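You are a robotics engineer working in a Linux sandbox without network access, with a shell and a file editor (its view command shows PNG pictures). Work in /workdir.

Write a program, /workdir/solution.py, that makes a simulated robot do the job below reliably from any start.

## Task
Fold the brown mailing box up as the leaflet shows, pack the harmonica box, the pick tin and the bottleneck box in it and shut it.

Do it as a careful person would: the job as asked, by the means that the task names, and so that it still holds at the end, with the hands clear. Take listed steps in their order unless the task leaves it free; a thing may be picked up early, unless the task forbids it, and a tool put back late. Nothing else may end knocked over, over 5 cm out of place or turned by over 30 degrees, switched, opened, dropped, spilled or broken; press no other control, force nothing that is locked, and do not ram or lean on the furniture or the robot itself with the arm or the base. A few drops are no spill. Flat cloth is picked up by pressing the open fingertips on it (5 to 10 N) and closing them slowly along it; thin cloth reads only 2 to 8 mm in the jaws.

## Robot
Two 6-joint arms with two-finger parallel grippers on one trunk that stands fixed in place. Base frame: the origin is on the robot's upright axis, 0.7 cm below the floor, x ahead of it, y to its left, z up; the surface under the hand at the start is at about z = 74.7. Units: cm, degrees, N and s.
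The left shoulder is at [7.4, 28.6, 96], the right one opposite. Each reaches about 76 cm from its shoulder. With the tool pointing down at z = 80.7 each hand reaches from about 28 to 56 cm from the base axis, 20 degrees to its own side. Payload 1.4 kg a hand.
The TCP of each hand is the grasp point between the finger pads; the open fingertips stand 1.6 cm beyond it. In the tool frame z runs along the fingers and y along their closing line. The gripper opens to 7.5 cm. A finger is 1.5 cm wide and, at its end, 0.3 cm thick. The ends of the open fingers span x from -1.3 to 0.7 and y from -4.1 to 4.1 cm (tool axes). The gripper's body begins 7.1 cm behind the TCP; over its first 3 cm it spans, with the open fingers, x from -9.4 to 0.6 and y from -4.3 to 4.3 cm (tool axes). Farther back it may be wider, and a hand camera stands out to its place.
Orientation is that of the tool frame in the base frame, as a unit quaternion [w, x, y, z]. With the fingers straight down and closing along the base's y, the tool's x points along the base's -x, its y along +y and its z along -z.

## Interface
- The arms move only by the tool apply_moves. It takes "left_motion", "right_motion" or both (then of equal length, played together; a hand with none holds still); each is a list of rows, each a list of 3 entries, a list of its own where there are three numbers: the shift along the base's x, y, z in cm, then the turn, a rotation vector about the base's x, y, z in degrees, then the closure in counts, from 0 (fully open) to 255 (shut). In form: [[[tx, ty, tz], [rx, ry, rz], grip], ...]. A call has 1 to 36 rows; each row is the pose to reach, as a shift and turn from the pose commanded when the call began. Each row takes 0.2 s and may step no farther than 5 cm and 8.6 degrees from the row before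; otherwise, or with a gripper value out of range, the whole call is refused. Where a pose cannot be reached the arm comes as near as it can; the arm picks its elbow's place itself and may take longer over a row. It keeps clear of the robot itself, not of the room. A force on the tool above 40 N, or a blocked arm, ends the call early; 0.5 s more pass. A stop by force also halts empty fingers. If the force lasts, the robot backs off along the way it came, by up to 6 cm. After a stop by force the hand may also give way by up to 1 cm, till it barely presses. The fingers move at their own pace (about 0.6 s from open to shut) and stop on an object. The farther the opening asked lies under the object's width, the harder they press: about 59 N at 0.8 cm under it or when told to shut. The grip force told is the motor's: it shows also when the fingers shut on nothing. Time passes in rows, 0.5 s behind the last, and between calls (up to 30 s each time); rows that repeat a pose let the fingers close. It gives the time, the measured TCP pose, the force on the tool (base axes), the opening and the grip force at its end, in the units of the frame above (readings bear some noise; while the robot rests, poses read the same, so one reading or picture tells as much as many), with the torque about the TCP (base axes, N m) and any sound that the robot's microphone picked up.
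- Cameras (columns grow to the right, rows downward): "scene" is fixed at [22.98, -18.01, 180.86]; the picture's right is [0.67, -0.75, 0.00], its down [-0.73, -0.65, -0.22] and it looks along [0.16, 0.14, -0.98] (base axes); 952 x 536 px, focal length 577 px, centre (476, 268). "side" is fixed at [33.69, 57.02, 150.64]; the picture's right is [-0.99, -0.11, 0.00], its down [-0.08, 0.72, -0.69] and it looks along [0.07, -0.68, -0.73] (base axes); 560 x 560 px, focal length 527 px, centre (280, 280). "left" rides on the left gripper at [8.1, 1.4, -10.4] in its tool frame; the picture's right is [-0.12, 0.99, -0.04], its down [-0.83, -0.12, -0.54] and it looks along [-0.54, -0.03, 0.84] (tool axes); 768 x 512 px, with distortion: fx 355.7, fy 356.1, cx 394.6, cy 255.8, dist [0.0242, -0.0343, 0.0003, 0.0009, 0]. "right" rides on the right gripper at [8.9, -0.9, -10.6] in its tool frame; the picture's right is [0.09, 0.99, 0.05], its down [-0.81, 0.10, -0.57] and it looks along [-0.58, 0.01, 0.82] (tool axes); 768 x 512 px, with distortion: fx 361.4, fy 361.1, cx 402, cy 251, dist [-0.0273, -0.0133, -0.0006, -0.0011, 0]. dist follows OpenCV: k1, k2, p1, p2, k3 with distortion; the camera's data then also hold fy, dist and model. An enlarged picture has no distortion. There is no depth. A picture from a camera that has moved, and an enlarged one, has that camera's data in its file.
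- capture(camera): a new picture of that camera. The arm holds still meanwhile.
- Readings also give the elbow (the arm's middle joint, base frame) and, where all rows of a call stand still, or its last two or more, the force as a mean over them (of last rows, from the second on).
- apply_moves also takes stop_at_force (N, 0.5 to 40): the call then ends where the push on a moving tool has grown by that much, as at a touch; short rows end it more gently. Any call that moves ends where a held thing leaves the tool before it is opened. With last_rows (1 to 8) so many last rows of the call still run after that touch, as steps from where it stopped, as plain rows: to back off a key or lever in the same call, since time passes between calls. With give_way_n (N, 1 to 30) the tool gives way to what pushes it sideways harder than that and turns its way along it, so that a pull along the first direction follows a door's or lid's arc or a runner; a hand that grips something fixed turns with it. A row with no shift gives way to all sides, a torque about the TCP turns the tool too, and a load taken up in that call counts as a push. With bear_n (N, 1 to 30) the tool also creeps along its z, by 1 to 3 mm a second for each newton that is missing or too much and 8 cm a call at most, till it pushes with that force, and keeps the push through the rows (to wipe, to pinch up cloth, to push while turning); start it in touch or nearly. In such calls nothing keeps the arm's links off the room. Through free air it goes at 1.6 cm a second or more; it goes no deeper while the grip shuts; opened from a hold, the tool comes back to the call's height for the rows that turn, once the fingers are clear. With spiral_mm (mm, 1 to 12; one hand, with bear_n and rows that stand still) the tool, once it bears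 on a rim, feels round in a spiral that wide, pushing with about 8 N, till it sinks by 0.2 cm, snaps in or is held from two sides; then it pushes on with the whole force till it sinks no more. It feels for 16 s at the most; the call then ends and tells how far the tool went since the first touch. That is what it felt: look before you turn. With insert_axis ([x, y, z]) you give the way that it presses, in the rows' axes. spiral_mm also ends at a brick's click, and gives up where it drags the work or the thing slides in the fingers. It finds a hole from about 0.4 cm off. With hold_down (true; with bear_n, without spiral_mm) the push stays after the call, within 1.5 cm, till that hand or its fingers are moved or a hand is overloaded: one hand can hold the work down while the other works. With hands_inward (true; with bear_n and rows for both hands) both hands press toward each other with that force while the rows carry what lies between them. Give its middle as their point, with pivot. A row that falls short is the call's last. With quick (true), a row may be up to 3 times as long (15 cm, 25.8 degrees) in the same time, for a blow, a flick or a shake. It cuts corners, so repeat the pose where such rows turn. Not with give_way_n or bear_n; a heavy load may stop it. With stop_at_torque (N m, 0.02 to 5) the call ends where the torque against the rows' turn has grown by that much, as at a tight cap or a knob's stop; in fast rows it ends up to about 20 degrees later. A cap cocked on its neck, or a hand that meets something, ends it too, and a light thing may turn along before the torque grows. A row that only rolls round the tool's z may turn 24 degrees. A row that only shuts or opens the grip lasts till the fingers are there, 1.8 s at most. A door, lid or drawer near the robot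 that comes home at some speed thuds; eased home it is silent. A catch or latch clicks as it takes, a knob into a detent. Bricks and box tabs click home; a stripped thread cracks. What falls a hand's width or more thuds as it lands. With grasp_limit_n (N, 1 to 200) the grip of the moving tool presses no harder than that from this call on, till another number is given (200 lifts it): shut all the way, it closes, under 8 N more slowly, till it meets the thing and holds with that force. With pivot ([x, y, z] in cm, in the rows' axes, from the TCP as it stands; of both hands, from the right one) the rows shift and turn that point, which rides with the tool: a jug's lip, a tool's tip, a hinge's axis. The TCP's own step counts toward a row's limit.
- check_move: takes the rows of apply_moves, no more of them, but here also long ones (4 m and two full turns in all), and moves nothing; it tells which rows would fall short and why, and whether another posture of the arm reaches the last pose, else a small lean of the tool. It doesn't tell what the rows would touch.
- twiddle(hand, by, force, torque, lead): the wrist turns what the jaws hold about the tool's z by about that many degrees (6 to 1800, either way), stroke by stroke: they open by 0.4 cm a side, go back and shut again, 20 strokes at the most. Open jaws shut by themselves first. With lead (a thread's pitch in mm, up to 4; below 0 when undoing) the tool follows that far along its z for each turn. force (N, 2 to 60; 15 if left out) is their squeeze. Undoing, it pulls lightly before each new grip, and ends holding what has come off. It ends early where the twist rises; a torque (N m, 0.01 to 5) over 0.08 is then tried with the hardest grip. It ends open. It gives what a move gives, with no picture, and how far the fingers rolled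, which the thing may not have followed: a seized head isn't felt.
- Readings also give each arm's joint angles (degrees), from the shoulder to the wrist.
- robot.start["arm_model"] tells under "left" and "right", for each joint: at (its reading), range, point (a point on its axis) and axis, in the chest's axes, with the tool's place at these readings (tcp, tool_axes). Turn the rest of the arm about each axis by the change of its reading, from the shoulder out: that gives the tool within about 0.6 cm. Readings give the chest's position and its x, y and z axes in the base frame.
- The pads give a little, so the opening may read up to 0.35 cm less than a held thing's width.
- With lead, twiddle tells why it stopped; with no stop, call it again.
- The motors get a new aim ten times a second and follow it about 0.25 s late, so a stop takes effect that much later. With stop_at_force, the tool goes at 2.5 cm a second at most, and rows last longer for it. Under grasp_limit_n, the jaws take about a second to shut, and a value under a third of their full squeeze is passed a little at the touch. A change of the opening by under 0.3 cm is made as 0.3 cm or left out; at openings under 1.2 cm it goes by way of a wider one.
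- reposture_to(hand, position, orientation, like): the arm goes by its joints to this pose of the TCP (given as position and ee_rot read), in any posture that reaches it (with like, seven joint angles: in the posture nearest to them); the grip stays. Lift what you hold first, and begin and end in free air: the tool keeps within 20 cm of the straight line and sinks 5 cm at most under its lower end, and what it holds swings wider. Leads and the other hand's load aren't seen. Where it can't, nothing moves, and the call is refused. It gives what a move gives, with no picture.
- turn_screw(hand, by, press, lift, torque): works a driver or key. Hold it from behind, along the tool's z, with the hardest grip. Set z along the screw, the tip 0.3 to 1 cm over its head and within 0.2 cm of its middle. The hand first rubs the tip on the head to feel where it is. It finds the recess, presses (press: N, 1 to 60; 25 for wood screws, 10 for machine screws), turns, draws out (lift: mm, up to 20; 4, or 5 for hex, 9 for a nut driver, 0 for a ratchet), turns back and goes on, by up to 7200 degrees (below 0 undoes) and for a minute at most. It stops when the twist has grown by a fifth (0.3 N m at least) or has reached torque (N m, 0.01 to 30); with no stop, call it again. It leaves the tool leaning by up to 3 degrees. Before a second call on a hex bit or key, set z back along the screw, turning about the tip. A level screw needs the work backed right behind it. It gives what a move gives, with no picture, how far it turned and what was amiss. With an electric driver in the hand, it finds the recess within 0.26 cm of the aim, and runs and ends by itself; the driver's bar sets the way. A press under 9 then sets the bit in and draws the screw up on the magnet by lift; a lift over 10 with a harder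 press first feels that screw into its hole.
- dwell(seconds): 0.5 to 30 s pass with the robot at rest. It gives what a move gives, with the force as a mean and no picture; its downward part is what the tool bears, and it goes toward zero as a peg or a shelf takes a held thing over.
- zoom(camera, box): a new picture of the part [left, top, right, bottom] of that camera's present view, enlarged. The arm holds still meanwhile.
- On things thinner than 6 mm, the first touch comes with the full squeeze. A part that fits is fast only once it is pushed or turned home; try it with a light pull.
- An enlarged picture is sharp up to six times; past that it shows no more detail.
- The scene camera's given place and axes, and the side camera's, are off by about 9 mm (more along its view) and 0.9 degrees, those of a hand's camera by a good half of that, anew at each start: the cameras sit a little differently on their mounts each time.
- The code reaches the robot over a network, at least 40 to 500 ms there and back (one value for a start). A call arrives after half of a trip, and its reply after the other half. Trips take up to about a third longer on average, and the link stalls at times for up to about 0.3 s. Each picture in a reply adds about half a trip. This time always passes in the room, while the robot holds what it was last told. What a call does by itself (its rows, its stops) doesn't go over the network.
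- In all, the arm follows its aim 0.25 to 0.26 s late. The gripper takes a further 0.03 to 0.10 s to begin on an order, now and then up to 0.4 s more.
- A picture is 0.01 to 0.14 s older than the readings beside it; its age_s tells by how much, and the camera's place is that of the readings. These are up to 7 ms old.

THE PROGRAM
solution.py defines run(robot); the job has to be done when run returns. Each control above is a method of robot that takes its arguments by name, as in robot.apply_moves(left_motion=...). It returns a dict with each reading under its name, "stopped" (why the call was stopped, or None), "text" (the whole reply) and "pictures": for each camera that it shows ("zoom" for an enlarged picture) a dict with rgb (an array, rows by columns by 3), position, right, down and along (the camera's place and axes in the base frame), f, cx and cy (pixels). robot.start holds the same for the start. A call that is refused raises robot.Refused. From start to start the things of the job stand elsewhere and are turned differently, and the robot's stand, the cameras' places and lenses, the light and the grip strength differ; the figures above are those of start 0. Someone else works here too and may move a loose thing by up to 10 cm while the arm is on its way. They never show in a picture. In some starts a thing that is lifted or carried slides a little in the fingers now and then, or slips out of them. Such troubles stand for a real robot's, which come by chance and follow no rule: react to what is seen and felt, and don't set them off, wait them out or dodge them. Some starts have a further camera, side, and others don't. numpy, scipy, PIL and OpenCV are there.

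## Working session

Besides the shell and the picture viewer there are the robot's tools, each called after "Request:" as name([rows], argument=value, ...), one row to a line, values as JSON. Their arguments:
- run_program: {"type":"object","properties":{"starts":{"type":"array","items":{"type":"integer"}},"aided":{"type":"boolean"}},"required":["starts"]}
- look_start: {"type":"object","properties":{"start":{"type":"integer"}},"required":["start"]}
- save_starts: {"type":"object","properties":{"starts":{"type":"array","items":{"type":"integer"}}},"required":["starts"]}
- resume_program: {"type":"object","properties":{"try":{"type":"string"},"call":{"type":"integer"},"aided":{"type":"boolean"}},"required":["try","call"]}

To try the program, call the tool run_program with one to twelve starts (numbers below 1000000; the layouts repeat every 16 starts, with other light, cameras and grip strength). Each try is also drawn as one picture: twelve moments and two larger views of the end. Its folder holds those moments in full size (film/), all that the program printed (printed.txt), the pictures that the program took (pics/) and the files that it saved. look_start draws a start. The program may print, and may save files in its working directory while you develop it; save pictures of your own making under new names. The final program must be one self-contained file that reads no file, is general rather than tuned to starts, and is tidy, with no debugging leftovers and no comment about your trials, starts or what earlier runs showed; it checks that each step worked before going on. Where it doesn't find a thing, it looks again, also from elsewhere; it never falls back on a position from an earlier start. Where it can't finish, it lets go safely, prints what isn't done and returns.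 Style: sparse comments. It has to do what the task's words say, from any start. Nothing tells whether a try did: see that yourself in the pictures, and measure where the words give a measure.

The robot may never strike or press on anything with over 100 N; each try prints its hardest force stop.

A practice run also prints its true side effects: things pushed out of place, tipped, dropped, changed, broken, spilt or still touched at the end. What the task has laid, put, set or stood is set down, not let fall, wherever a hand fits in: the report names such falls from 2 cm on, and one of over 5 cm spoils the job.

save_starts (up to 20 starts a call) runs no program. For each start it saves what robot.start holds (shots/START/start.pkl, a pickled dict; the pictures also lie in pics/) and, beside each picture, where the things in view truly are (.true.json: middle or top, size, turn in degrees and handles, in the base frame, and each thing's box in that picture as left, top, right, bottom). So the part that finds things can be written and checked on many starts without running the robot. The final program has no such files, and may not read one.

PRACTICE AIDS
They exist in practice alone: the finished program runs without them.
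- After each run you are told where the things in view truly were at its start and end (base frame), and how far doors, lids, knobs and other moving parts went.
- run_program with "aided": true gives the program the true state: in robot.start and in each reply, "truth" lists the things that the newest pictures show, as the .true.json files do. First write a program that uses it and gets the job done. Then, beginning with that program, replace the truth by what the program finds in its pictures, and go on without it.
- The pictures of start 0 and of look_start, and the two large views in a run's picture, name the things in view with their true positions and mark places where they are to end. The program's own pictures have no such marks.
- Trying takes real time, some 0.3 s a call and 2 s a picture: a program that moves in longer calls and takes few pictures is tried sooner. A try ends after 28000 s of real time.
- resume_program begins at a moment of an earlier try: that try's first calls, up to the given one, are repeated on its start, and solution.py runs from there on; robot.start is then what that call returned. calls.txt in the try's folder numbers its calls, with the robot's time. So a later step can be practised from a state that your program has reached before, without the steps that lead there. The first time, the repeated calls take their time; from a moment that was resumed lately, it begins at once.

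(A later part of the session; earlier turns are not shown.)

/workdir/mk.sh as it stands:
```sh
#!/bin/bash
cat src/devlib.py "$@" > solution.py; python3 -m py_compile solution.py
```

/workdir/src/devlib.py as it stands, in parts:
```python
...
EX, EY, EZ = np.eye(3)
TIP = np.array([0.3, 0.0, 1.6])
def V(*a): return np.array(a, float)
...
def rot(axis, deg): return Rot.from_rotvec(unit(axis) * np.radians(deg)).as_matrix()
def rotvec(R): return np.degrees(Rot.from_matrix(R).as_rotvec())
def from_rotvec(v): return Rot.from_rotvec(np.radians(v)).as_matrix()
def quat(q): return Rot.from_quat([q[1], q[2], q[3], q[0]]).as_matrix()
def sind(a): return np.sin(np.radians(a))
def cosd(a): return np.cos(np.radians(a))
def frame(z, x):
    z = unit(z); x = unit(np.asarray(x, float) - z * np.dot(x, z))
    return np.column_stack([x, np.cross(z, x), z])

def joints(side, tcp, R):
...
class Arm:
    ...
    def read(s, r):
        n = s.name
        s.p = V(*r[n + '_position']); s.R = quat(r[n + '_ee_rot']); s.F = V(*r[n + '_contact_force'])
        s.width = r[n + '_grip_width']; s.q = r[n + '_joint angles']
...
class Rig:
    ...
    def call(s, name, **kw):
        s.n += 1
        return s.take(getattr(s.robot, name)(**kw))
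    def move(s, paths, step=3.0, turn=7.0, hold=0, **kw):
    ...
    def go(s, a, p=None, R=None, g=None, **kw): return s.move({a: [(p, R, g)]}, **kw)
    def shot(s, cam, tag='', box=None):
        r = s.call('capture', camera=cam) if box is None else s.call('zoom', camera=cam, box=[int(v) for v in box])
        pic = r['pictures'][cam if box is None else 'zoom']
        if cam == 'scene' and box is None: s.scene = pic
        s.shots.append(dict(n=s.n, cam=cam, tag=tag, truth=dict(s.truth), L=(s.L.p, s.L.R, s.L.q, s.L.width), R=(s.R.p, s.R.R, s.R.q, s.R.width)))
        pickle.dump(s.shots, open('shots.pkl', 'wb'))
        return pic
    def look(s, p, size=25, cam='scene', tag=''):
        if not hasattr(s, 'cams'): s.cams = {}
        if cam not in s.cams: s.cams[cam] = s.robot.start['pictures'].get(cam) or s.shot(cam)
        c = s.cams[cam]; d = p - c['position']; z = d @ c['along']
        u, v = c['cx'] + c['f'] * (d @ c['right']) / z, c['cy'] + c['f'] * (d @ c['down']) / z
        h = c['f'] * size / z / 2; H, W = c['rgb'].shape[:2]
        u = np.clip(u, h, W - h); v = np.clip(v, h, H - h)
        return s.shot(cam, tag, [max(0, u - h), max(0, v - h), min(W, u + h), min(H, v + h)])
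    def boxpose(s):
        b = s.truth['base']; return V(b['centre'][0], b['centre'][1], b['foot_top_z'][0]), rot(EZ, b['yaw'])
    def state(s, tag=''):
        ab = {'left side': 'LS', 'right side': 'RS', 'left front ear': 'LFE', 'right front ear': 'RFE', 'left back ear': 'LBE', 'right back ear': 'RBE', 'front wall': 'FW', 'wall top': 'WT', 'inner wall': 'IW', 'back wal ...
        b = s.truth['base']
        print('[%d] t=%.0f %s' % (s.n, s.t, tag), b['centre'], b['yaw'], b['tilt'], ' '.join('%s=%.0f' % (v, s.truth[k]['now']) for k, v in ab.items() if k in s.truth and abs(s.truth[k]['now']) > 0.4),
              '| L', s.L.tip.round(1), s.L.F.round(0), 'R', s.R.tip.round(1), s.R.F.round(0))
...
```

```bash
cd /workdir; cat > tools.py <<'EOF'
import numpy as np, cv2, json, glob, pickle, sys, os
def lastrun(k=1): return sorted(glob.glob('/workdir/runs/*'),key=lambda f:(int(os.path.basename(f).split('_')[0]),os.path.getmtime(f)))[-k]
def load(f):
    c=json.load(open(f[:-4]+'.json')); c={k:(np.array(v) if isinstance(v,list) else v) for k,v in c.items()}
    c['rgb']=cv2.imread(f)[:,:,::-1].copy(); return c
def pic(run,n): return load([f for f in glob.glob(f'{run}/pics/{n:03d}_*.png')][0])
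def proj(c,P):
    d=np.asarray(P,float)-c['position']; z=d@c['along']; x=d@c['right']/z; y=d@c['down']/z
    if 'dist' in c:
        k1,k2,p1,p2,k3=c['dist']; r=x*x+y*y; s=1+k1*r+k2*r*r+k3*r**3
        x,y=x*s+2*p1*x*y+p2*(r+2*x*x),y*s+p1*(r+2*y*y)+2*p2*x*y
    return np.stack([c['cx']+c['f']*x,c['cy']+c.get('fy',c['f'])*y],-1)
def sheet(ims,cols,h,out,labels=None):
    T=[]
    for i,im in enumerate(ims):
        im=cv2.resize(im,(int(im.shape[1]*h/im.shape[0]),h),interpolation=cv2.INTER_AREA)
        if labels: 
            cv2.putText(im,labels[i],(3,16),0,0.55,(0,0,0),3); cv2.putText(im,labels[i],(3,16),0,0.55,(255,255,255),1)
        T.append(im)
    rows=[np.hstack(T[i:i+cols]) for i in range(0,len(T),cols)]
    W=max(r.shape[1] for r in rows)
    cv2.imwrite(out,np.vstack([np.pad(r,((0,2),(0,W-r.shape[1]),(0,0))) for r in rows]))
if __name__=='__main__':
    import argparse
    a=argparse.ArgumentParser(); a.add_argument('-r',default=None); a.add_argument('-t',default=''); a.add_argument('-c',type=int,default=4); a.add_argument('-H',type=int,default=330); a.add_argument('-n',default=None); a.add_argument('-g',type=float,default=1.0)
    a=a.parse_args(); run=lastrun() if a.r is None else (lastrun(int(a.r)) if a.r.isdigit() and len(a.r)<3 else glob.glob(f'/workdir/runs/{a.r}*')[0])
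    import re
    S=pickle.load(open(run+'/shots.pkl','rb')); ims=[];lab=[]
    for s in S:
        if not re.search(a.t,s['tag']): continue
        if a.n and not eval(a.n,{'n':s['n']}): continue
        im=pic(run,s['n'])['rgb'][:,:,::-1]
        if s['cam']=='scene' and not s['tag'].startswith('full'): im=im[:,178:774]
        if a.g!=1: im=(255*(im/255.)**a.g).astype(np.uint8)
        ims.append(im.copy()); lab.append(f"{s['n']} {s['tag']}")
    sheet(ims,a.c,a.H,'/workdir/tmp/v.png',lab); print(run,len(ims))
EOF
cat > tmp/rect.py <<'EOF'
import sys; sys.path.insert(0,'/workdir')
from tools import *
run='runs/005_start4'
S=pickle.load(open(run+'/shots.pkl','rb'))
c=np.array([43.3,5.6,73.8]); a=np.radians(-5); B=np.array([[np.cos(a),-np.sin(a),0],[np.sin(a),np.cos(a),0],[0,0,1]])
k=30
Y,X=np.meshgrid(np.arange(-24,40,1/k),np.arange(-17,17,1/k))
P=c+np.stack([X,Y,0*X],-1)@B.T
out=np.zeros(X.shape+(3,),np.uint8)
for s in S:
    if s['tag'] in('all','part'):
        p=pic(run,s['n']); uv=(proj(p,P)-0.5).astype(np.float32)
        im=cv2.remap(p['rgb'],uv[...,0],uv[...,1],cv2.INTER_LINEAR)
        m=(uv[...,0]>2)&(uv[...,0]<950)&(uv[...,1]>2)&(uv[...,1]<534)
        out[m]=im[m]
cv2.imwrite('tmp/rect.png',out[:,:,::-1])
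EOF
python3 tmp/rect.py; python3 tools.py -t 'grip$|grip2' -c 4 -H 420 -g 0.6
```

```text
Traceback (most recent call last):
  File "/workdir/tmp/rect.py", line 12, in <module>
    p=pic(run,s['n']); uv=(proj(p,P)-0.5).astype(np.float32)
  File "/workdir/tools.py", line 6, in pic
    def pic(run,n): return load([f for f in glob.glob(f'{run}/pics/{n:03d}_*.png')][0])
                                ~~~~~~~~~~~~~~~~~~~~~~~~~~~~~~~~~~~~~~~~~~~~~~~~~~~^^^
IndexError: list index out of range
Traceback (most recent call last):
  File "/workdir/tools.py", line 32, in <module>
    im=pic(run,s['n'])['rgb'][:,:,::-1]
       ~~~^^^^^^^^^^^^
  File "/workdir/tools.py", line 6, in pic
    def pic(run,n): return load([f for f in glob.glob(f'{run}/pics/{n:03d}_*.png')][0])
                                ~~~~~~~~~~~~~~~~~~~~~~~~~~~~~~~~~~~~~~~~~~~~~~~~~~~^^^
IndexError: list index out of range
```

View /workdir/tmp/rect.png

```text
The path /workdir/tmp/rect.png does not exist. Please provide a valid path.
```

View /workdir/tmp/v.png

```text
The path /workdir/tmp/v.png does not exist. Please provide a valid path.
```

```bash
cd /workdir; ls runs/005_start4 runs/005_start4/pics | tr '\n' ' '; cat runs/005_start4/calls.txt | tr '\n' ';'; df -h /workdir
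```

```text
runs/005_start4: calls.txt film film.png pics printed.txt shots.pkl solution.py  runs/005_start4/pics: 000_left.json 000_left.png 000_right.json 000_right.png 000_scene.json 000_scene.png 000_side.json 000_side.png 002_zoom.json 002_zoom.png 003_zoom.json 003_zoom.png 004_zoom.json 004_zoom.png 006_zoom.json 006_zoom.png 007_zoom.json 007_zoom.png 008_zoom.json 008_zoom.png 009_zoom.json 009_zoom.png 010_zoom.json 010_zoom.png 011_zoom.json 011_zoom.png 012_zoom.json 012_zoom.png 013_zoom.json 013_zoom.png 017_zoom.json 017_zoom.png 018_zoom.json 018_zoom.png 020_zoom.json 020_zoom.png 022_zoom.json 022_zoom.png 023_zoom.json 023_zoom.png 024_zoom.json 024_zoom.png 027_zoom.json 027_zoom.png 028_zoom.json 028_zoom.png 029_zoom.json 029_zoom.png 031_zoom.json 031_zoom.png 032_zoom.json 032_zoom.png 033_zoom.json 033_zoom.png 1 3.8 s apply_moves;2 4.1 s zoom;3 4.6 s zoom;4 5.0 s zoom;5 5.5 s zoom;6 5.9 s zoom;7 6.4 s zoom;8 6.8 s zoom;9 7.3 s zoom;10 7.8 s zoom;11 8.2 s zoom;12 8.6 s zoom;13 11.0 s apply_moves;14 15.5 s apply_moves;15 15.8 s zoom;16 16.3 s zoom;17 16.8 s zoom;18 19.2 s apply_moves;19 19.5 s zoom;20 20.0 s zoom;21 20.5 s zoom;22 24.9 s apply_moves;23 25.2 s zoom;24 25.6 s zoom;25 26.0 s zoom;26 28.4 s apply_moves;27 28.7 s zoom;28 29.3 s zoom;29 29.7 s zoom;Filesystem      Size  Used Avail Use% Mounted on
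/dev/vda        252G  1.7G   80G   3% /
```

```bash
cd /workdir; python3 - <<'EOF'
s=open('tools.py').read()
s=s.replace("""def pic(run,n): return load([f for f in glob.glob(f'{run}/pics/{n:03d}_*.png')][0])""",
"""_c={}
def pic(run,n):
    if run not in _c:
        fs=sorted([f for f in glob.glob(f'{run}/pics/*.png') if not os.path.basename(f).startswith('000_')],key=lambda f:int(os.path.basename(f).split('_')[0]))
        S=pickle.load(open(run+'/shots.pkl','rb')); _c[run]=dict(zip([s['n'] for s in S],fs[-len(S):]))
    return load(_c[run][n])""")
open('tools.py','w').write(s)
EOF
python3 tmp/rect.py; python3 tools.py -t 'grip$|grip2' -c 4 -H 420 -g 0.6
```

```text
/workdir/runs/005_start4 8
```

View /workdir/tmp/rect.png

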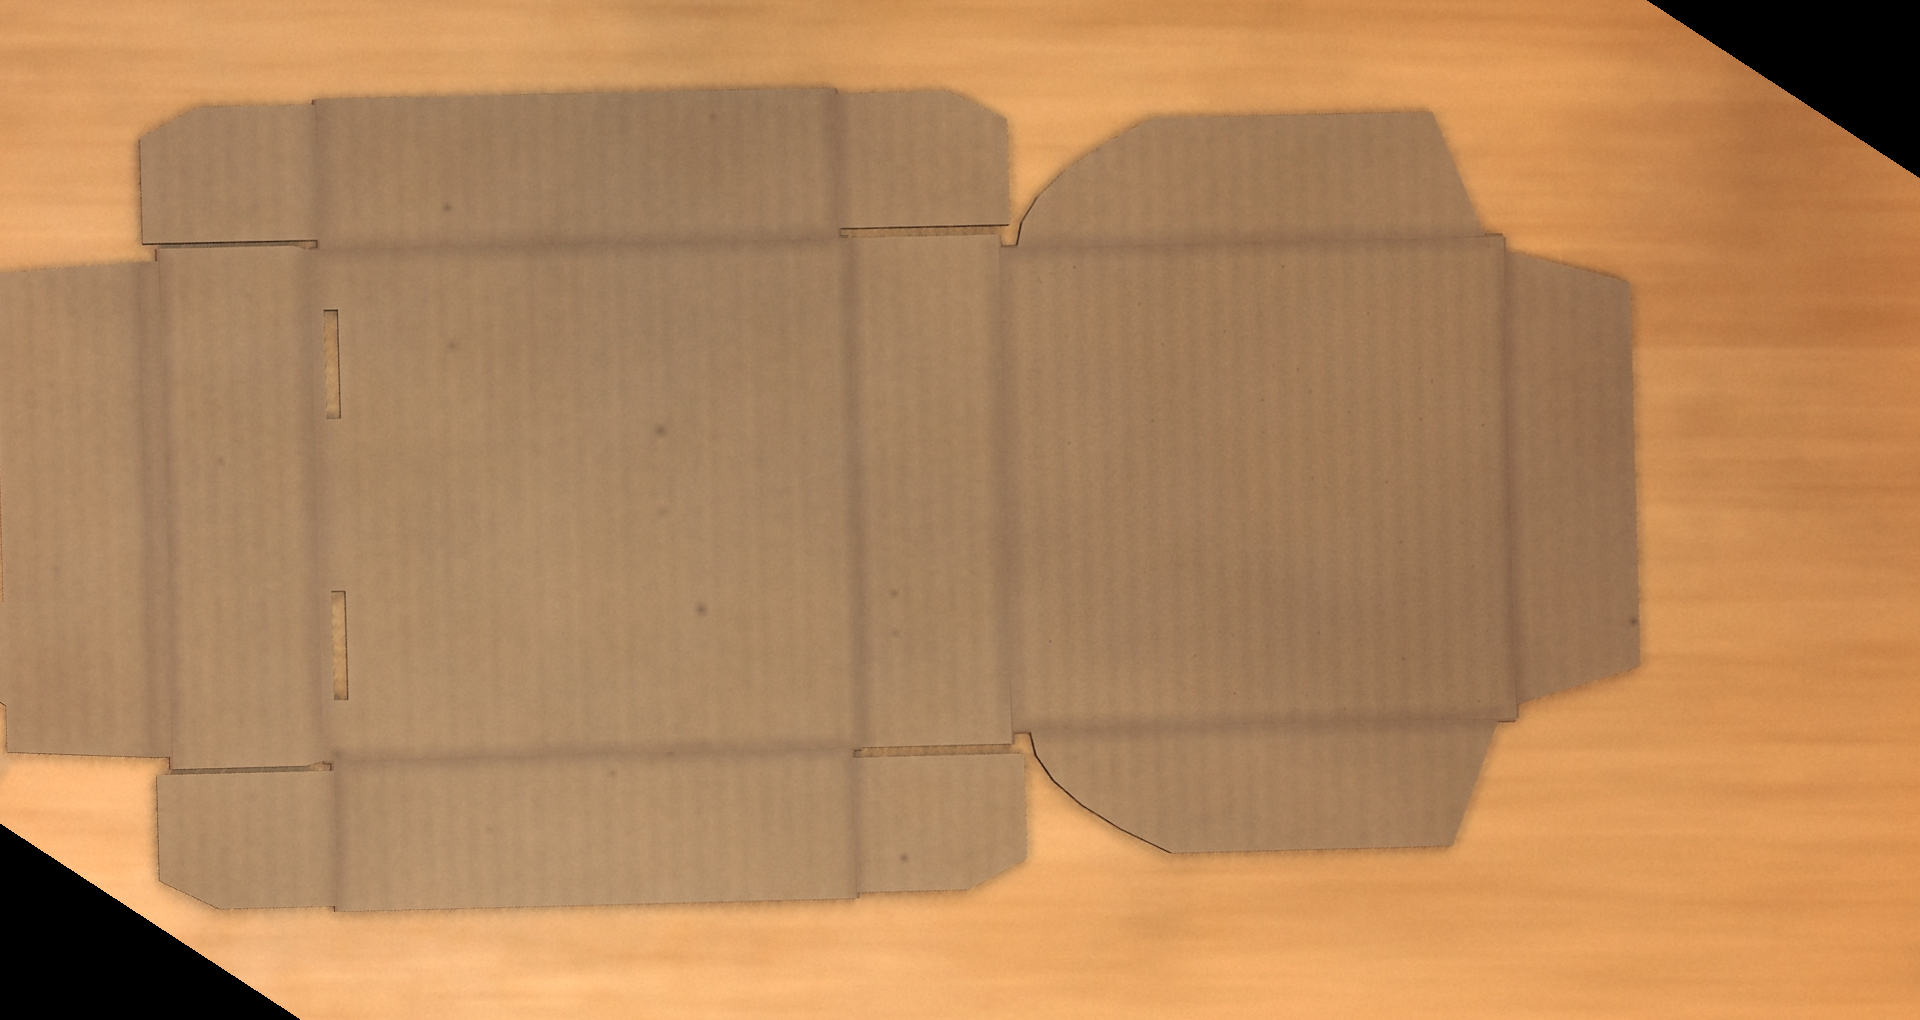

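View /workdir/tmp/v.png

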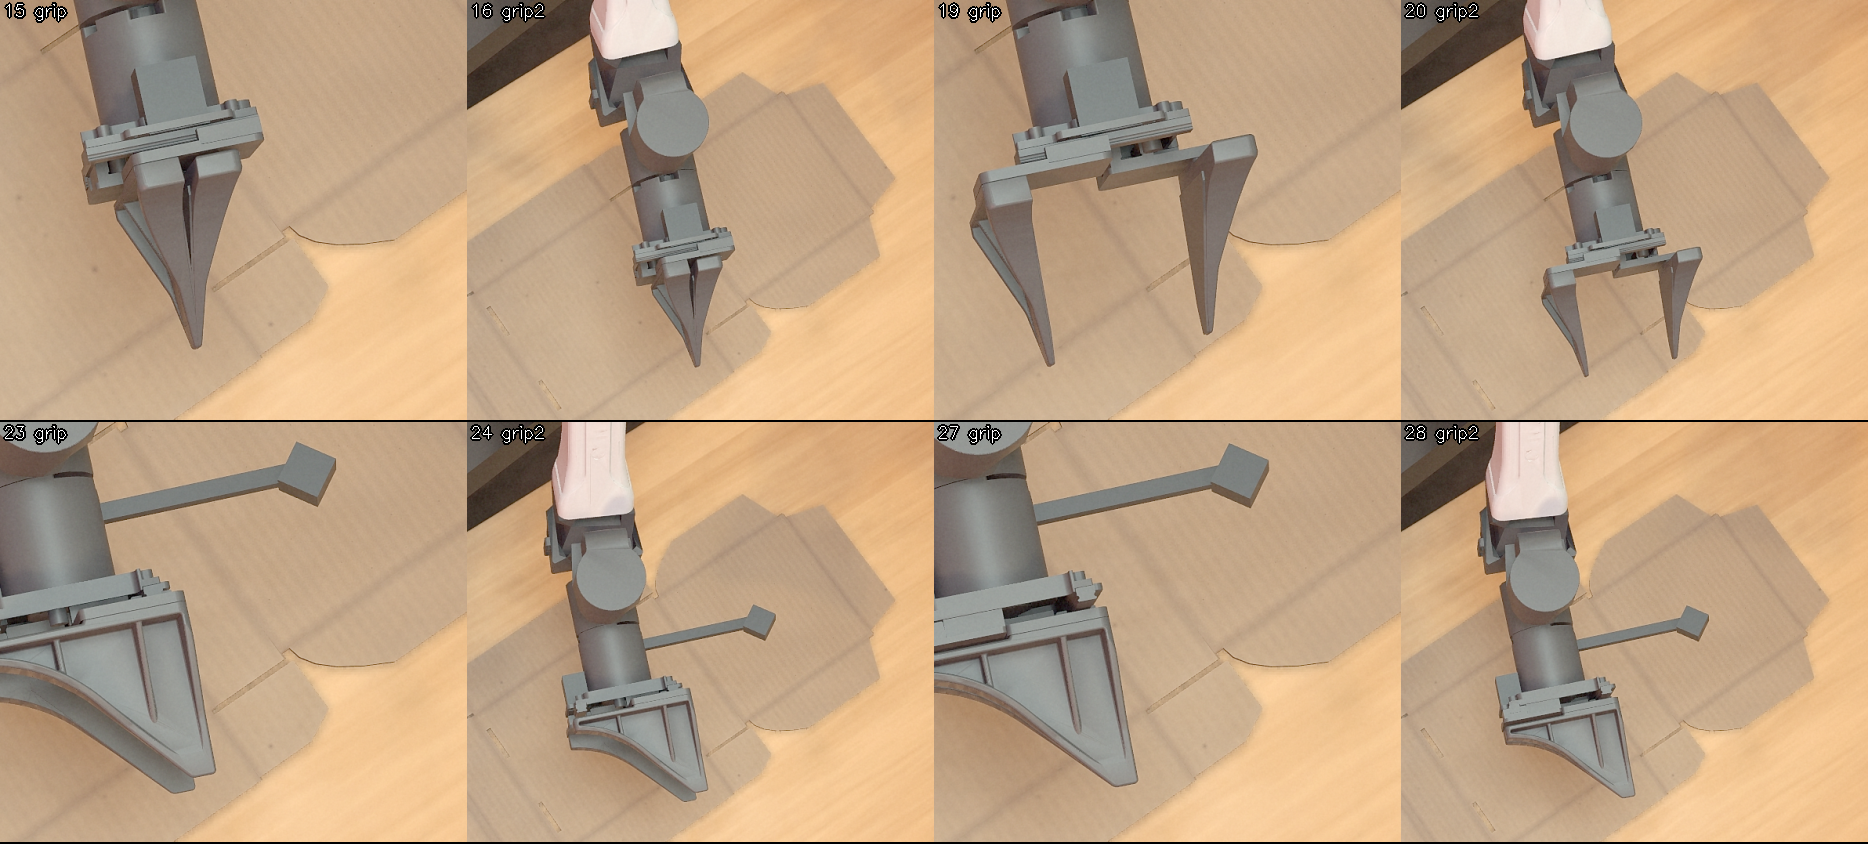

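```bash
cd /workdir; cat > tmp/rect2.py <<'EOF'
import sys; sys.path.insert(0,'/workdir')
from tools import *
np.set_printoptions(suppress=True,precision=2)
src=np.float32([[313,100],[836,87],[334,911],[858,897],[1504,234],[1518,720]])
dst=np.float32([[-13.77,-8.85],[-13.77,8.85],[13.77,-8.85],[13.77,8.85],[-8.22,31.57],[8.22,31.57]])
H,_=cv2.findHomography(src,dst)
pts=dict(ref=src,lfe=[[312,104],[197,107],[139,137],[142,244],[317,241]],rfe=[[333,906],[218,909],[159,881],[157,775],[332,770]],fw=[[156,250],[156,262],[170,769],[170,757],[7,752],[5,705],[317,248],[300,246]],
lbe=[[837,92],[947,89],[1007,118],[1009,225],[840,229]],rbe=[[859,893],[968,890],[1026,859],[1023,753],[854,757]],bw=[[840,237],[1000,234],[1001,246],[1016,245],[854,750],[1013,744],[1014,733],[1030,733]],
lw=[[1020,223],[1036,198],[1065,171],[1103,143],[1150,118],[1432,111],[1486,234]],rw=[[1036,755],[1054,780],[1083,805],[1123,830],[1171,853],[1453,845],[1500,721]],fl=[[1505,250],[1631,283],[1641,664],[1518,703]],
slot=[[323,310],[338,310],[340,418],[326,419],[331,592],[345,591],[348,699],[334,700]])
for k,v in pts.items(): print(k,cv2.perspectiveTransform(np.float32(v)[None],H)[0].astype(float).round(2).tolist())
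run='runs/005_start4'
S=pickle.load(open(run+'/shots.pkl','rb'))
c=np.array([43.3,5.6,73.8]); a=np.radians(-5); B=np.array([[np.cos(a),-np.sin(a),0],[np.sin(a),np.cos(a),0],[0,0,1]])
k=50
X,Y=np.meshgrid(np.arange(-10,10,1/k),np.arange(-21,-13,1/k))
q=cv2.perspectiveTransform(np.stack([X,Y],-1).reshape(1,-1,2),np.linalg.inv(H)).reshape(X.shape+(2,))
P=c+np.stack([q[...,1]/30-17,q[...,0]/30-24,0*X],-1)@B.T
out=np.zeros(X.shape+(3,),np.uint8)
for s in S:
    if s['tag'] in('all','part'):
        p=pic(run,s['n']); uv=(proj(p,P)-0.5).astype(np.float32)
        im=cv2.remap(p['rgb'],uv[...,0],uv[...,1],cv2.INTER_LINEAR)
        m=(uv[...,0]>2)&(uv[...,0]<950)&(uv[...,1]>2)&(uv[...,1]<534)
        out[m]=im[m]
ims=[]
for n,ax in ((27,0),(15,1)):
    s=[s for s in S if s['n']==n][0]; p=pic(run,n); t,R=s['L'][:2]
    U,Z=np.meshgrid(np.arange(-13,12,1/30),np.arange(-15,7,1/30))
    P=t+U[...,None]*R[:,ax]+Z[...,None]*R[:,2]
    uv=(proj(p,P)-0.5).astype(np.float32); im=cv2.remap(p['rgb'],uv[...,0],uv[...,1],cv2.INTER_LINEAR)
    ims.append((255*(im/255.)**0.6).astype(np.uint8))
top=np.pad(out,((0,0),(0,500),(0,0)))
cv2.imwrite('tmp/rect.png',np.vstack([top,np.hstack(ims)])[:,:,::-1])
EOF
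python3 tmp/rect2.py; python3 -c "
import pickle,numpy as np,sys
sys.path.insert(0,'src')
from devlib import *
for s in range(0,32,2):
    d=pickle.load(open(f'shots/{s}/start.pkl','rb'))
    o=[]
    for h in ('left','right'):
        c=d['pictures'][h]; R=quat(d[h+'_ee_rot']); o+=[R.T@(c['position']-d[h+'_position']),R.T@c['along'],c['f'],c['rgb'].shape[:2],c.get('model')]
    print(s,*o)
"
```

```text
ref [[-13.73, -8.87], [-13.78, 8.89], [13.76, -8.88], [13.74, 8.89], [-8.27, 31.55], [8.29, 31.55]]
lfe [[-13.6, -8.91], [-13.58, -12.8], [-12.61, -14.79], [-8.98, -14.78], [-8.95, -8.86]]
rfe [[13.59, -8.91], [13.59, -12.8], [12.59, -14.76], [9.01, -14.74], [8.99, -8.82]]
fw [[-8.76, -14.32], [-8.36, -14.33], [8.82, -14.3], [8.41, -14.28], [8.1, -19.78], [6.51, -19.81], [-8.71, -8.87], [-8.79, -9.44]]
lbe [[-13.61, 8.92], [-13.63, 12.67], [-12.6, 14.69], [-8.96, 14.66], [-8.95, 8.9]]
rbe [[13.6, 8.93], [13.59, 12.64], [12.59, 14.64], [8.99, 14.64], [8.99, 8.89]]
bw [[-8.68, 8.89], [-8.66, 14.34], [-8.25, 14.36], [-8.27, 14.88], [8.75, 8.89], [8.68, 14.31], [8.31, 14.35], [8.32, 14.9]]
lw [[-9.02, 15.03], [-9.86, 15.6], [-10.75, 16.61], [-11.68, 17.94], [-12.49, 19.56], [-12.52, 29.2], [-8.28, 30.93]]
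rw [[9.07, 15.08], [9.94, 15.67], [10.81, 16.63], [11.69, 17.97], [12.51, 19.58], [12.49, 29.21], [8.31, 30.94]]
fl [[-7.72, 31.57], [-6.5, 35.85], [6.49, 35.82], [7.71, 31.57]]
slot [[-6.6, -8.72], [-6.59, -8.21], [-2.93, -8.24], [-2.9, -8.71], [2.96, -8.7], [2.94, -8.22], [6.6, -8.22], [6.62, -8.69]]
0 [  8.19   1.3  -10.35] [-0.54 -0.03  0.84] 355.7 (512, 768) radial [  8.79  -0.91 -10.52] [-0.58  0.01  0.82] 361.4 (512, 768) radial
2 [  8.49   0.77 -10.35] [-0.56 -0.11  0.82] 292.2 (512, 768) radial [  7.75  -0.7  -10.45] [-0.65  0.04  0.75] 326.6 (512, 768) radial
4 [  8.38   0.73 -10.17] [-0.63 -0.01  0.77] 285.9 (512, 768) radial [  8.68  -0.45 -10.55] [-0.58  0.06  0.81] 322.3 (512, 768) radial
6 [ 8.41  0.3  -9.95] [-0.59 -0.12  0.8 ] 271.3 (512, 768) radial [  8.21  -0.98 -10.13] [-0.62  0.01  0.79] 299.5 (512, 768) radial
8 [  8.15   0.33 -10.3 ] [-0.61 -0.03  0.79] 244.3 (512, 768) radial [  7.63  -1.03 -10.21] [-0.6   0.08  0.79] 284.3 (512, 768) radial
10 [  8.1    0.36 -10.13] [-0.57  0.01  0.82] 300.8 (512, 768) radial [ 7.59 -0.95 -9.96] [-0.64  0.02  0.77] 273.3 (512, 768) radial
12 [  7.71   1.23 -10.18] [-0.65 -0.01  0.76] 285.5 (512, 768) radial [ 7.8  -1.29 -9.97] [-0.65  0.12  0.75] 287.4 (512, 768) radial
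14 [ 7.64  0.69 -9.97] [-0.62 -0.07  0.78] 256.5 (512, 768) radial [ 8.06 -1.02 -9.95] [-0.58  0.03  0.81] 268.4 (512, 768) radial
16 [  8.13   0.17 -10.49] [-0.62  0.    0.78] 300.0 (512, 768) radial [  8.12  -0.64 -10.42] [-0.64 -0.    0.77] 255.2 (512, 768) radial
18 [  8.35   0.12 -10.21] [-0.68 -0.03  0.74] 275.3 (512, 768) radial [  7.61  -0.23 -10.19] [-0.65  0.03  0.76] 247.0 (512, 768) radial
20 [ 8.47  0.59 -9.95] [-0.56  0.01  0.83] 274.8 (512, 768) radial [  7.96  -0.71 -10.16] [-0.54  0.02  0.84] 261.1 (512, 768) radial
22 [  8.77   0.52 -10.33] [-0.64 -0.11  0.76] 288.4 (512, 768) radial [  8.47  -0.56 -10.4 ] [-0.68  0.    0.73] 294.8 (512, 768) radial
24 [  8.19   0.62 -10.13] [-0.6 -0.   0.8] 250.4 (512, 768) radial [  7.67  -0.85 -10.33] [-0.61  0.06  0.79] 300.9 (512, 768) radial
26 [  8.32   0.08 -10.34] [-0.64 -0.07  0.77] 276.1 (512, 768) radial [  7.74  -0.38 -10.21] [-0.66  0.03  0.75] 283.3 (512, 768) radial
28 [  8.24   0.45 -10.55] [-0.66 -0.05  0.75] 303.7 (512, 768) radial [  7.93  -0.62 -10.46] [-0.54  0.09  0.84] 256.5 (512, 768) radial
30 [  8.5    1.18 -10.27] [-0.59 -0.07  0.8 ] 295.4 (512, 768) radial [  8.37  -0.7  -10.06] [-0.67  0.    0.74] 300.2 (512, 768) radial
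```

View /workdir/tmp/rect.png

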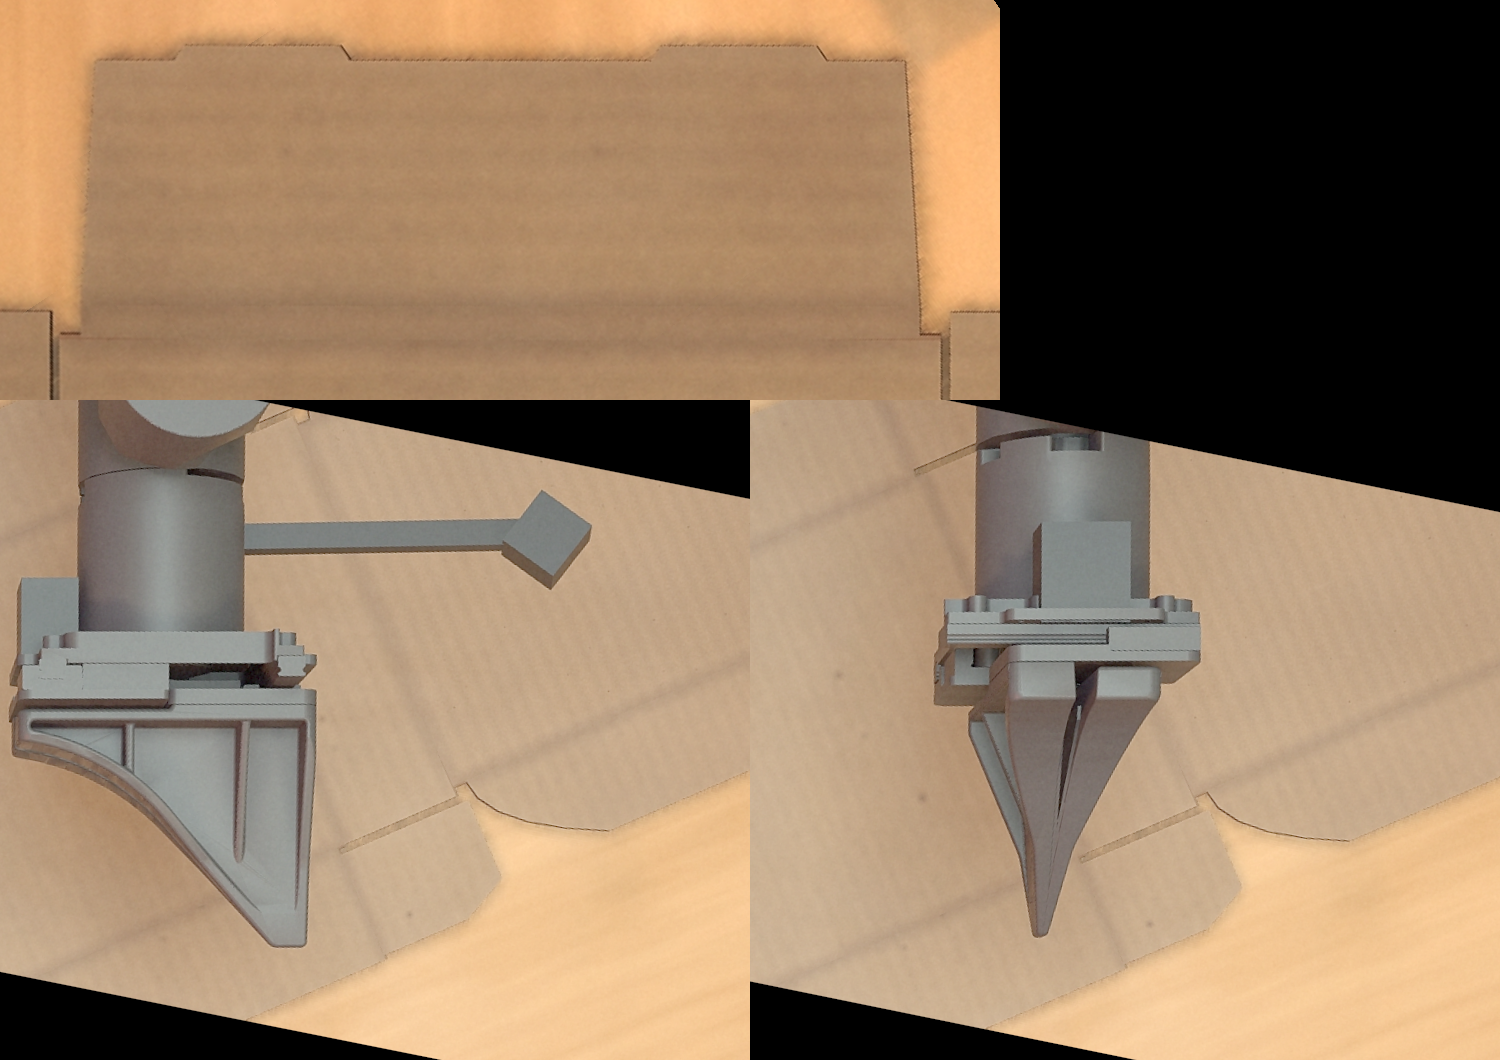

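```bash
cd /workdir; sed -i 's/^TIP = .*/TIP = np.array([-0.25, 0.0, 1.6])/' src/devlib.py; cat > exp/e2.py <<'EOF'
def run(robot):
    g=Rig(robot); L,R=g.L,g.R
    c,B=g.boxpose()
    P=lambda x,y,z: c+B@V(x,y,z)
    O=lambda z,x: B@frame(z,x)
    def st(tag,cam='scene'):
        g.look(P(0,0,2),34,cam,tag=tag); g.state(tag)
    RR=O(V(0.2,0.55,-1),V(-1,0,0))
    RL=O(V(0.0,-0.5,-1),V(-1,0,0))
    g.move({R:[(P(-2,-6,6),RR,255)],L:[(P(0,15,16),RL,255),(P(15.5,6,3),RL,255)]},step=4.5)
    g.go(R,P(-2,-6,-1),step=1,stop_at_force=10); g.state('hold')
    g.go(R,R.ctip-0.4*EZ); g.state('hold')
    g.shot('left','L');g.shot('right','R')
    g.go(L,P(15.5,6,-1),step=1,stop_at_force=6); st('touch')
    z0=(L.ctip-c)[2]+0.1
    g.shot('left','L')
    for x in (14.5,14,13.6):
        g.go(L,P(x,6,z0),step=0.5); g.shot('left','L'); g.state('push')
    for a in (10,20,35,60,90):
        g.go(L,P(8.65+0.5+4.4*cosd(a),6,z0+3.5*sind(a)),step=0.5); g.shot('left','L'); g.state('a%d'%a)
    g.go(L,P(14,6,z0+3.5),step=1); g.shot('left','L');g.state('back')
    for x in (8,7,6):
        g.go(L,P(x,6,z0+3.5),step=1); g.shot('left','L');g.state('x%d'%x)
        g.go(L,P(13,6,z0+3.5),step=1); g.shot('left','L');g.state('back')
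    g.call('dwell',seconds=20); st('later')
EOF
./mk.sh exp/e2.py
```

```text
(no output)
```

Request:
run_program(starts=[4], aided=true)

```text
start 4: the program ran to its end; ended at 64 s after 40 calls; force stops 0; side effects: wj box is still touched; picture: runs/006_start4/film.png
truly, at the start (base frame, cm): brown mailing box middle [43.3, 5.6, 73.6], turned -5.0 degrees; harmonica box middle [54.2, -22.6, 75.6], turned -37.0 degrees; brown mailing box inside top [43.3, 5.8, 73.8], turned -5.0 degrees; pick tin middle [53.0, -32.1, 75.4], turned 121.0 degrees; bottleneck box middle [48.2, -37.4, 75.8], turned 154.0 degrees; brown mailing box left side middle [32.1, 6.5, 73.6], turned to 0.0 degrees (shut 90.0, open 0.0); brown mailing box left front ear middle [31.1, -5.2, 73.6], turned to -0.0 degrees (shut 90.0, open 0.0); brown mailing box front wall middle [42.3, -6.1, 73.6], turned to -0.0 degrees (shut 90.0, open 0.0); brown mailing box left back ear middle [33.1, 18.2, 73.6], turned to 0.0 degrees (shut 90.0, open 0.0); brown mailing box wall top middle [42.1, -8.9, 73.6], turned to -0.0 degrees (shut 90.0, open 0.0); brown mailing box inner wall middle [41.8, -11.8, 73.6], turned to -0.0 degrees (shut 90.0, open 0.0); brown mailing box back wall middle [44.2, 17.3, 73.6], turned to -0.0 degrees (shut 90.0, open 0.0); brown mailing box right side middle [54.4, 4.7, 73.6], turned to 0.0 degrees (shut 90.0, open 0.0); brown mailing box right front ear middle [53.5, -7.0, 73.6], turned to -0.0 degrees (shut 90.0, open 0.0); brown mailing box left lid wing middle [35.0, 29.6, 73.6], turned to 0.0 degrees (shut 90.0, open 0.0); order board middle [53.0, -30.1, 73.9], turned -13.0 degrees
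truly, at the end (base frame, cm): brown mailing box middle [43.4, 5.8, 73.6], turned -5.0 degrees; harmonica box middle [54.2, -22.6, 75.6], turned -37.0 degrees; brown mailing box inside top [43.4, 6.0, 73.8], turned -5.0 degrees; pick tin middle [53.0, -32.1, 75.4], turned 121.0 degrees; bottleneck box middle [48.2, -37.4, 75.8], turned 154.0 degrees; brown mailing box front wall middle [42.5, -5.8, 73.6], turned to 0.0 degrees (shut 90.0, open 0.0); brown mailing box wall top middle [42.2, -8.7, 73.6], turned to -0.0 degrees (shut 90.0, open 0.0); brown mailing box left front ear middle [31.3, -5.0, 73.6], turned to 0.0 degrees (shut 90.0, open 0.0); brown mailing box inner wall middle [42.0, -11.6, 73.6], turned to -0.0 degrees (shut 90.0, open 0.0); brown mailing box left side middle [32.2, 6.7, 73.6], turned to 0.0 degrees (shut 90.0, open 0.0); brown mailing box right back ear middle [55.5, 16.6, 73.6], turned to 0.0 degrees (shut 90.0, open 0.0); brown mailing box right front ear middle [53.6, -6.8, 73.6], turned to -0.0 degrees (shut 90.0, open 0.0); brown mailing box back wall middle [44.3, 17.5, 73.6], turned to -0.0 degrees (shut 90.0, open 0.0); brown mailing box right side middle [54.6, 5.0, 73.6], turned to 0.0 degrees (shut 90.0, open 0.0); brown mailing box right lid wing middle [55.4, 28.2, 73.6], turned to 0.0 degrees (shut 90.0, open 0.0); brown mailing box lid middle [45.2, 28.7, 73.6], turned to 0.0 degrees (shut 90.0, open 0.0)
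truly, parts that move: brown mailing box left side turns from 90 (shut) to 0 (open) degrees: 0 at the start, 0 to 0 on the way, 0 at the end; brown mailing box left front ear turns from 90 (shut) to 0 (open) degrees: -0 at the start, -0 to -0 on the way, 0 at the end; brown mailing box front wall turns from 90 (shut) to 0 (open) degrees: -0 at the start, -0 to -0 on the way, 0 at the end; brown mailing box left back ear turns from 90 (shut) to 0 (open) degrees: 0 at the start, 0 to 0 on the way, 0 at the end; brown mailing box wall top turns from 90 (shut) to 0 (open) degrees: -0 at the start, -0 to -0 on the way, -0 at the end; brown mailing box inner wall turns from 90 (shut) to 0 (open) degrees: -0 at the start, -0 to -0 on the way, -0 at the end; brown mailing box back wall turns from 90 (shut) to 0 (open) degrees: -0 at the start, -0 to -0 on the way, -0 at the end; brown mailing box right side turns from 90 (shut) to 0 (open) degrees: 0 at the start, 0 to 0 on the way, 0 at the end
   [1] ['left hand out of reach, approached as far as the arm can: row 12 (row 12: joint 4 at its end (1 is at the shoulder); short by 4.1 cm and 0.0 degrees)']
[2] t=7 hold [43.4, 5.8, 73.6] -5.0 0  | L [53.7 14.5 81.3] [-0.  0. -0.] R [41.  -0.2 74.7] [ 1.  0. -0.]
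[3] t=8 hold [43.4, 5.8, 73.6] -5.0 0  | L [53.7 14.5 81.3] [-1. -0.  0.] R [41.  -0.2 74.6] [-2. -1.  1.]
[7] t=10 touch [43.4, 5.8, 73.6] -5.0 0  | L [53.8 14.4 80.8] [ 5. -1. -3.] R [41.  -0.2 74.7] [ 1. -0.  0.]
[10] t=13 push [43.4, 5.8, 73.6] -5.0 0  | L [52.6 14.9 80.7] [ 6. -1.  0.] R [41.  -0.2 74.7] [-0. -0.  1.]
[12] t=14 push [43.4, 5.8, 73.6] -5.0 0  | L [52.1 14.9 80.7] [ 5. -1. -0.] R [41.  -0.2 74.7] [0. 1. 0.]
[14] t=16 push [43.4, 5.8, 73.6] -5.0 0  | L [51.6 14.8 80.7] [ 6. -1.  1.] R [41.  -0.2 74.7] [ 0. -1.  0.]
[16] t=17 a10 [43.4, 5.8, 73.6] -5.0 0  | L [51.5 14.8 81.2] [-5.  1. -1.] R [41.  -0.2 74.7] [ 0. -0.  1.]
[18] t=19 a20 [43.4, 5.8, 73.6] -5.0 0  | L [51.6 14.8 81.9] [12. -0. -1.] R [41.  -0.2 74.7] [-1.  1. -0.]
[20] t=21 a35 [43.4, 5.8, 73.6] -5.0 0  | L [50.9 14.8 82.7] [ 6. -0. -0.] R [41.  -0.2 74.7] [-0.  0.  0.]
[22] t=23 a60 [43.4, 5.8, 73.6] -5.0 0  | L [49.4 15.  83.8] [ 4.  0. -0.] R [41.  -0.2 74.7] [ 0. -1.  0.]
[24] t=25 a90 [43.4, 5.8, 73.6] -5.0 0  | L [47.3 15.2 84.3] [10. -1. -1.] R [41.  -0.2 74.7] [ 1. -0.  1.]
[26] t=27 back [43.4, 5.8, 73.6] -5.0 0  | L [52.1 14.7 84.5] [-12.   2.  -1.] R [41.  -0.2 74.7] [-0.  0. -0.]
[28] t=30 x8 [43.4, 5.8, 73.6] -5.0 0  | L [46.2 15.2 84.2] [7. 0. 0.] R [41.  -0.2 74.7] [ 0. -1. -0.]
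[30] t=32 back [43.4, 5.8, 73.6] -5.0 0  | L [51.2 14.7 84.8] [-12.   1.  -1.] R [41.  -0.2 74.7] [-1.  0.  0.]
[32] t=34 x7 [43.4, 5.8, 73.6] -5.0 0  | L [45.2 15.3 84.3] [ 4. -0. -0.] R [41.  -0.2 74.7] [ 0. -0.  0.]
[34] t=37 back [43.4, 5.8, 73.6] -5.0 0  | L [51.3 14.5 84.8] [-9.  0. -1.] R [41.  -0.2 74.7] [ 0.  0. -1.]
[36] t=40 x6 [43.4, 5.8, 73.6] -5.0 0  | L [44.2 15.5 84.2] [ 6. -1. -1.] R [41.  -0.2 74.7] [-0. -1. -0.]
[38] t=42 back [43.4, 5.8, 73.6] -5.0 0  | L [51.3 14.6 84.7] [-11.   0.  -0.] R [41.  -0.2 74.7] [-0.  0. -1.]
[40] t=63 later [43.4, 5.8, 73.6] -5.0 0  | L [51.3 14.6 84.8] [-4.  0. -1.] R [41.  -0.2 74.7] [-1.  0. -0.]
```

```bash
cd /workdir; cat >> src/devlib.py <<'EOF'
def margin(side, tip, R):
    q, L = joints(side, tip - R @ TIP, R)
    return min((51.0 - L) * 4, 88 - abs(q[3]), 86 - abs(q[4]), 118 - abs(q[5]), 172 - q[2])
EOF
cat > exp/e3.py <<'EOF'
def run(robot):
    g=Rig(robot); L,R=g.L,g.R
    c,B=g.boxpose()
    D=frame(-EZ,-EX)
    rng=np.random.default_rng(0)
    park={L:(V(28,52,97),D,0),R:(V(28,-45,97),D,0)}
    g.move({a:[(V(30,30*a.side,97),D,0),park[a]] for a in park},step=4.5,hold=2)
    g.shot('scene','full')
    g.look(c+B@V(0,7,0),56,tag='all')
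    for gr in (0,128,255):
        g.move({a:[(None,None,gr)] for a in park},hold=3)
        for a in park: g.shot(a.name,'fing'); g.shot(a.name,'fingz',[204,150,564,390])
    for a in (L,R):
        g.go(a,V(32,25*a.side,95),D,255,step=4.5)
        k=0
        while k<18:
            p=V(rng.uniform(28,50),rng.uniform(-12,22),c[2]+rng.uniform(4,16))
            z=V(rng.uniform(-0.5,0.7),rng.uniform(-0.8,0.8),-1)
            if np.hypot(z[0],z[1])>0.85: continue
            Rm=frame(z,rot(EZ,rng.uniform(-130,130))@-EX)
            rv=rotvec(Rm@a.cR.T)
            if min(margin(a.side,a.ctip+(p-a.ctip)*u,from_rotvec(rv*u)@a.cR) for u in np.linspace(0.1,1,10))<6: continue
            g.go(a,p,Rm,255,step=4,hold=1); g.shot(a.name,'cal'); k+=1
            print(a.name,p,a.tip-p,rotvec(a.R@Rm.T),a.F)
        g.move({a:[(V(32,25*a.side,95),D,255),park[a]]},step=4.5)
EOF
./mk.sh exp/e3.py
```

```text
(no output)
```

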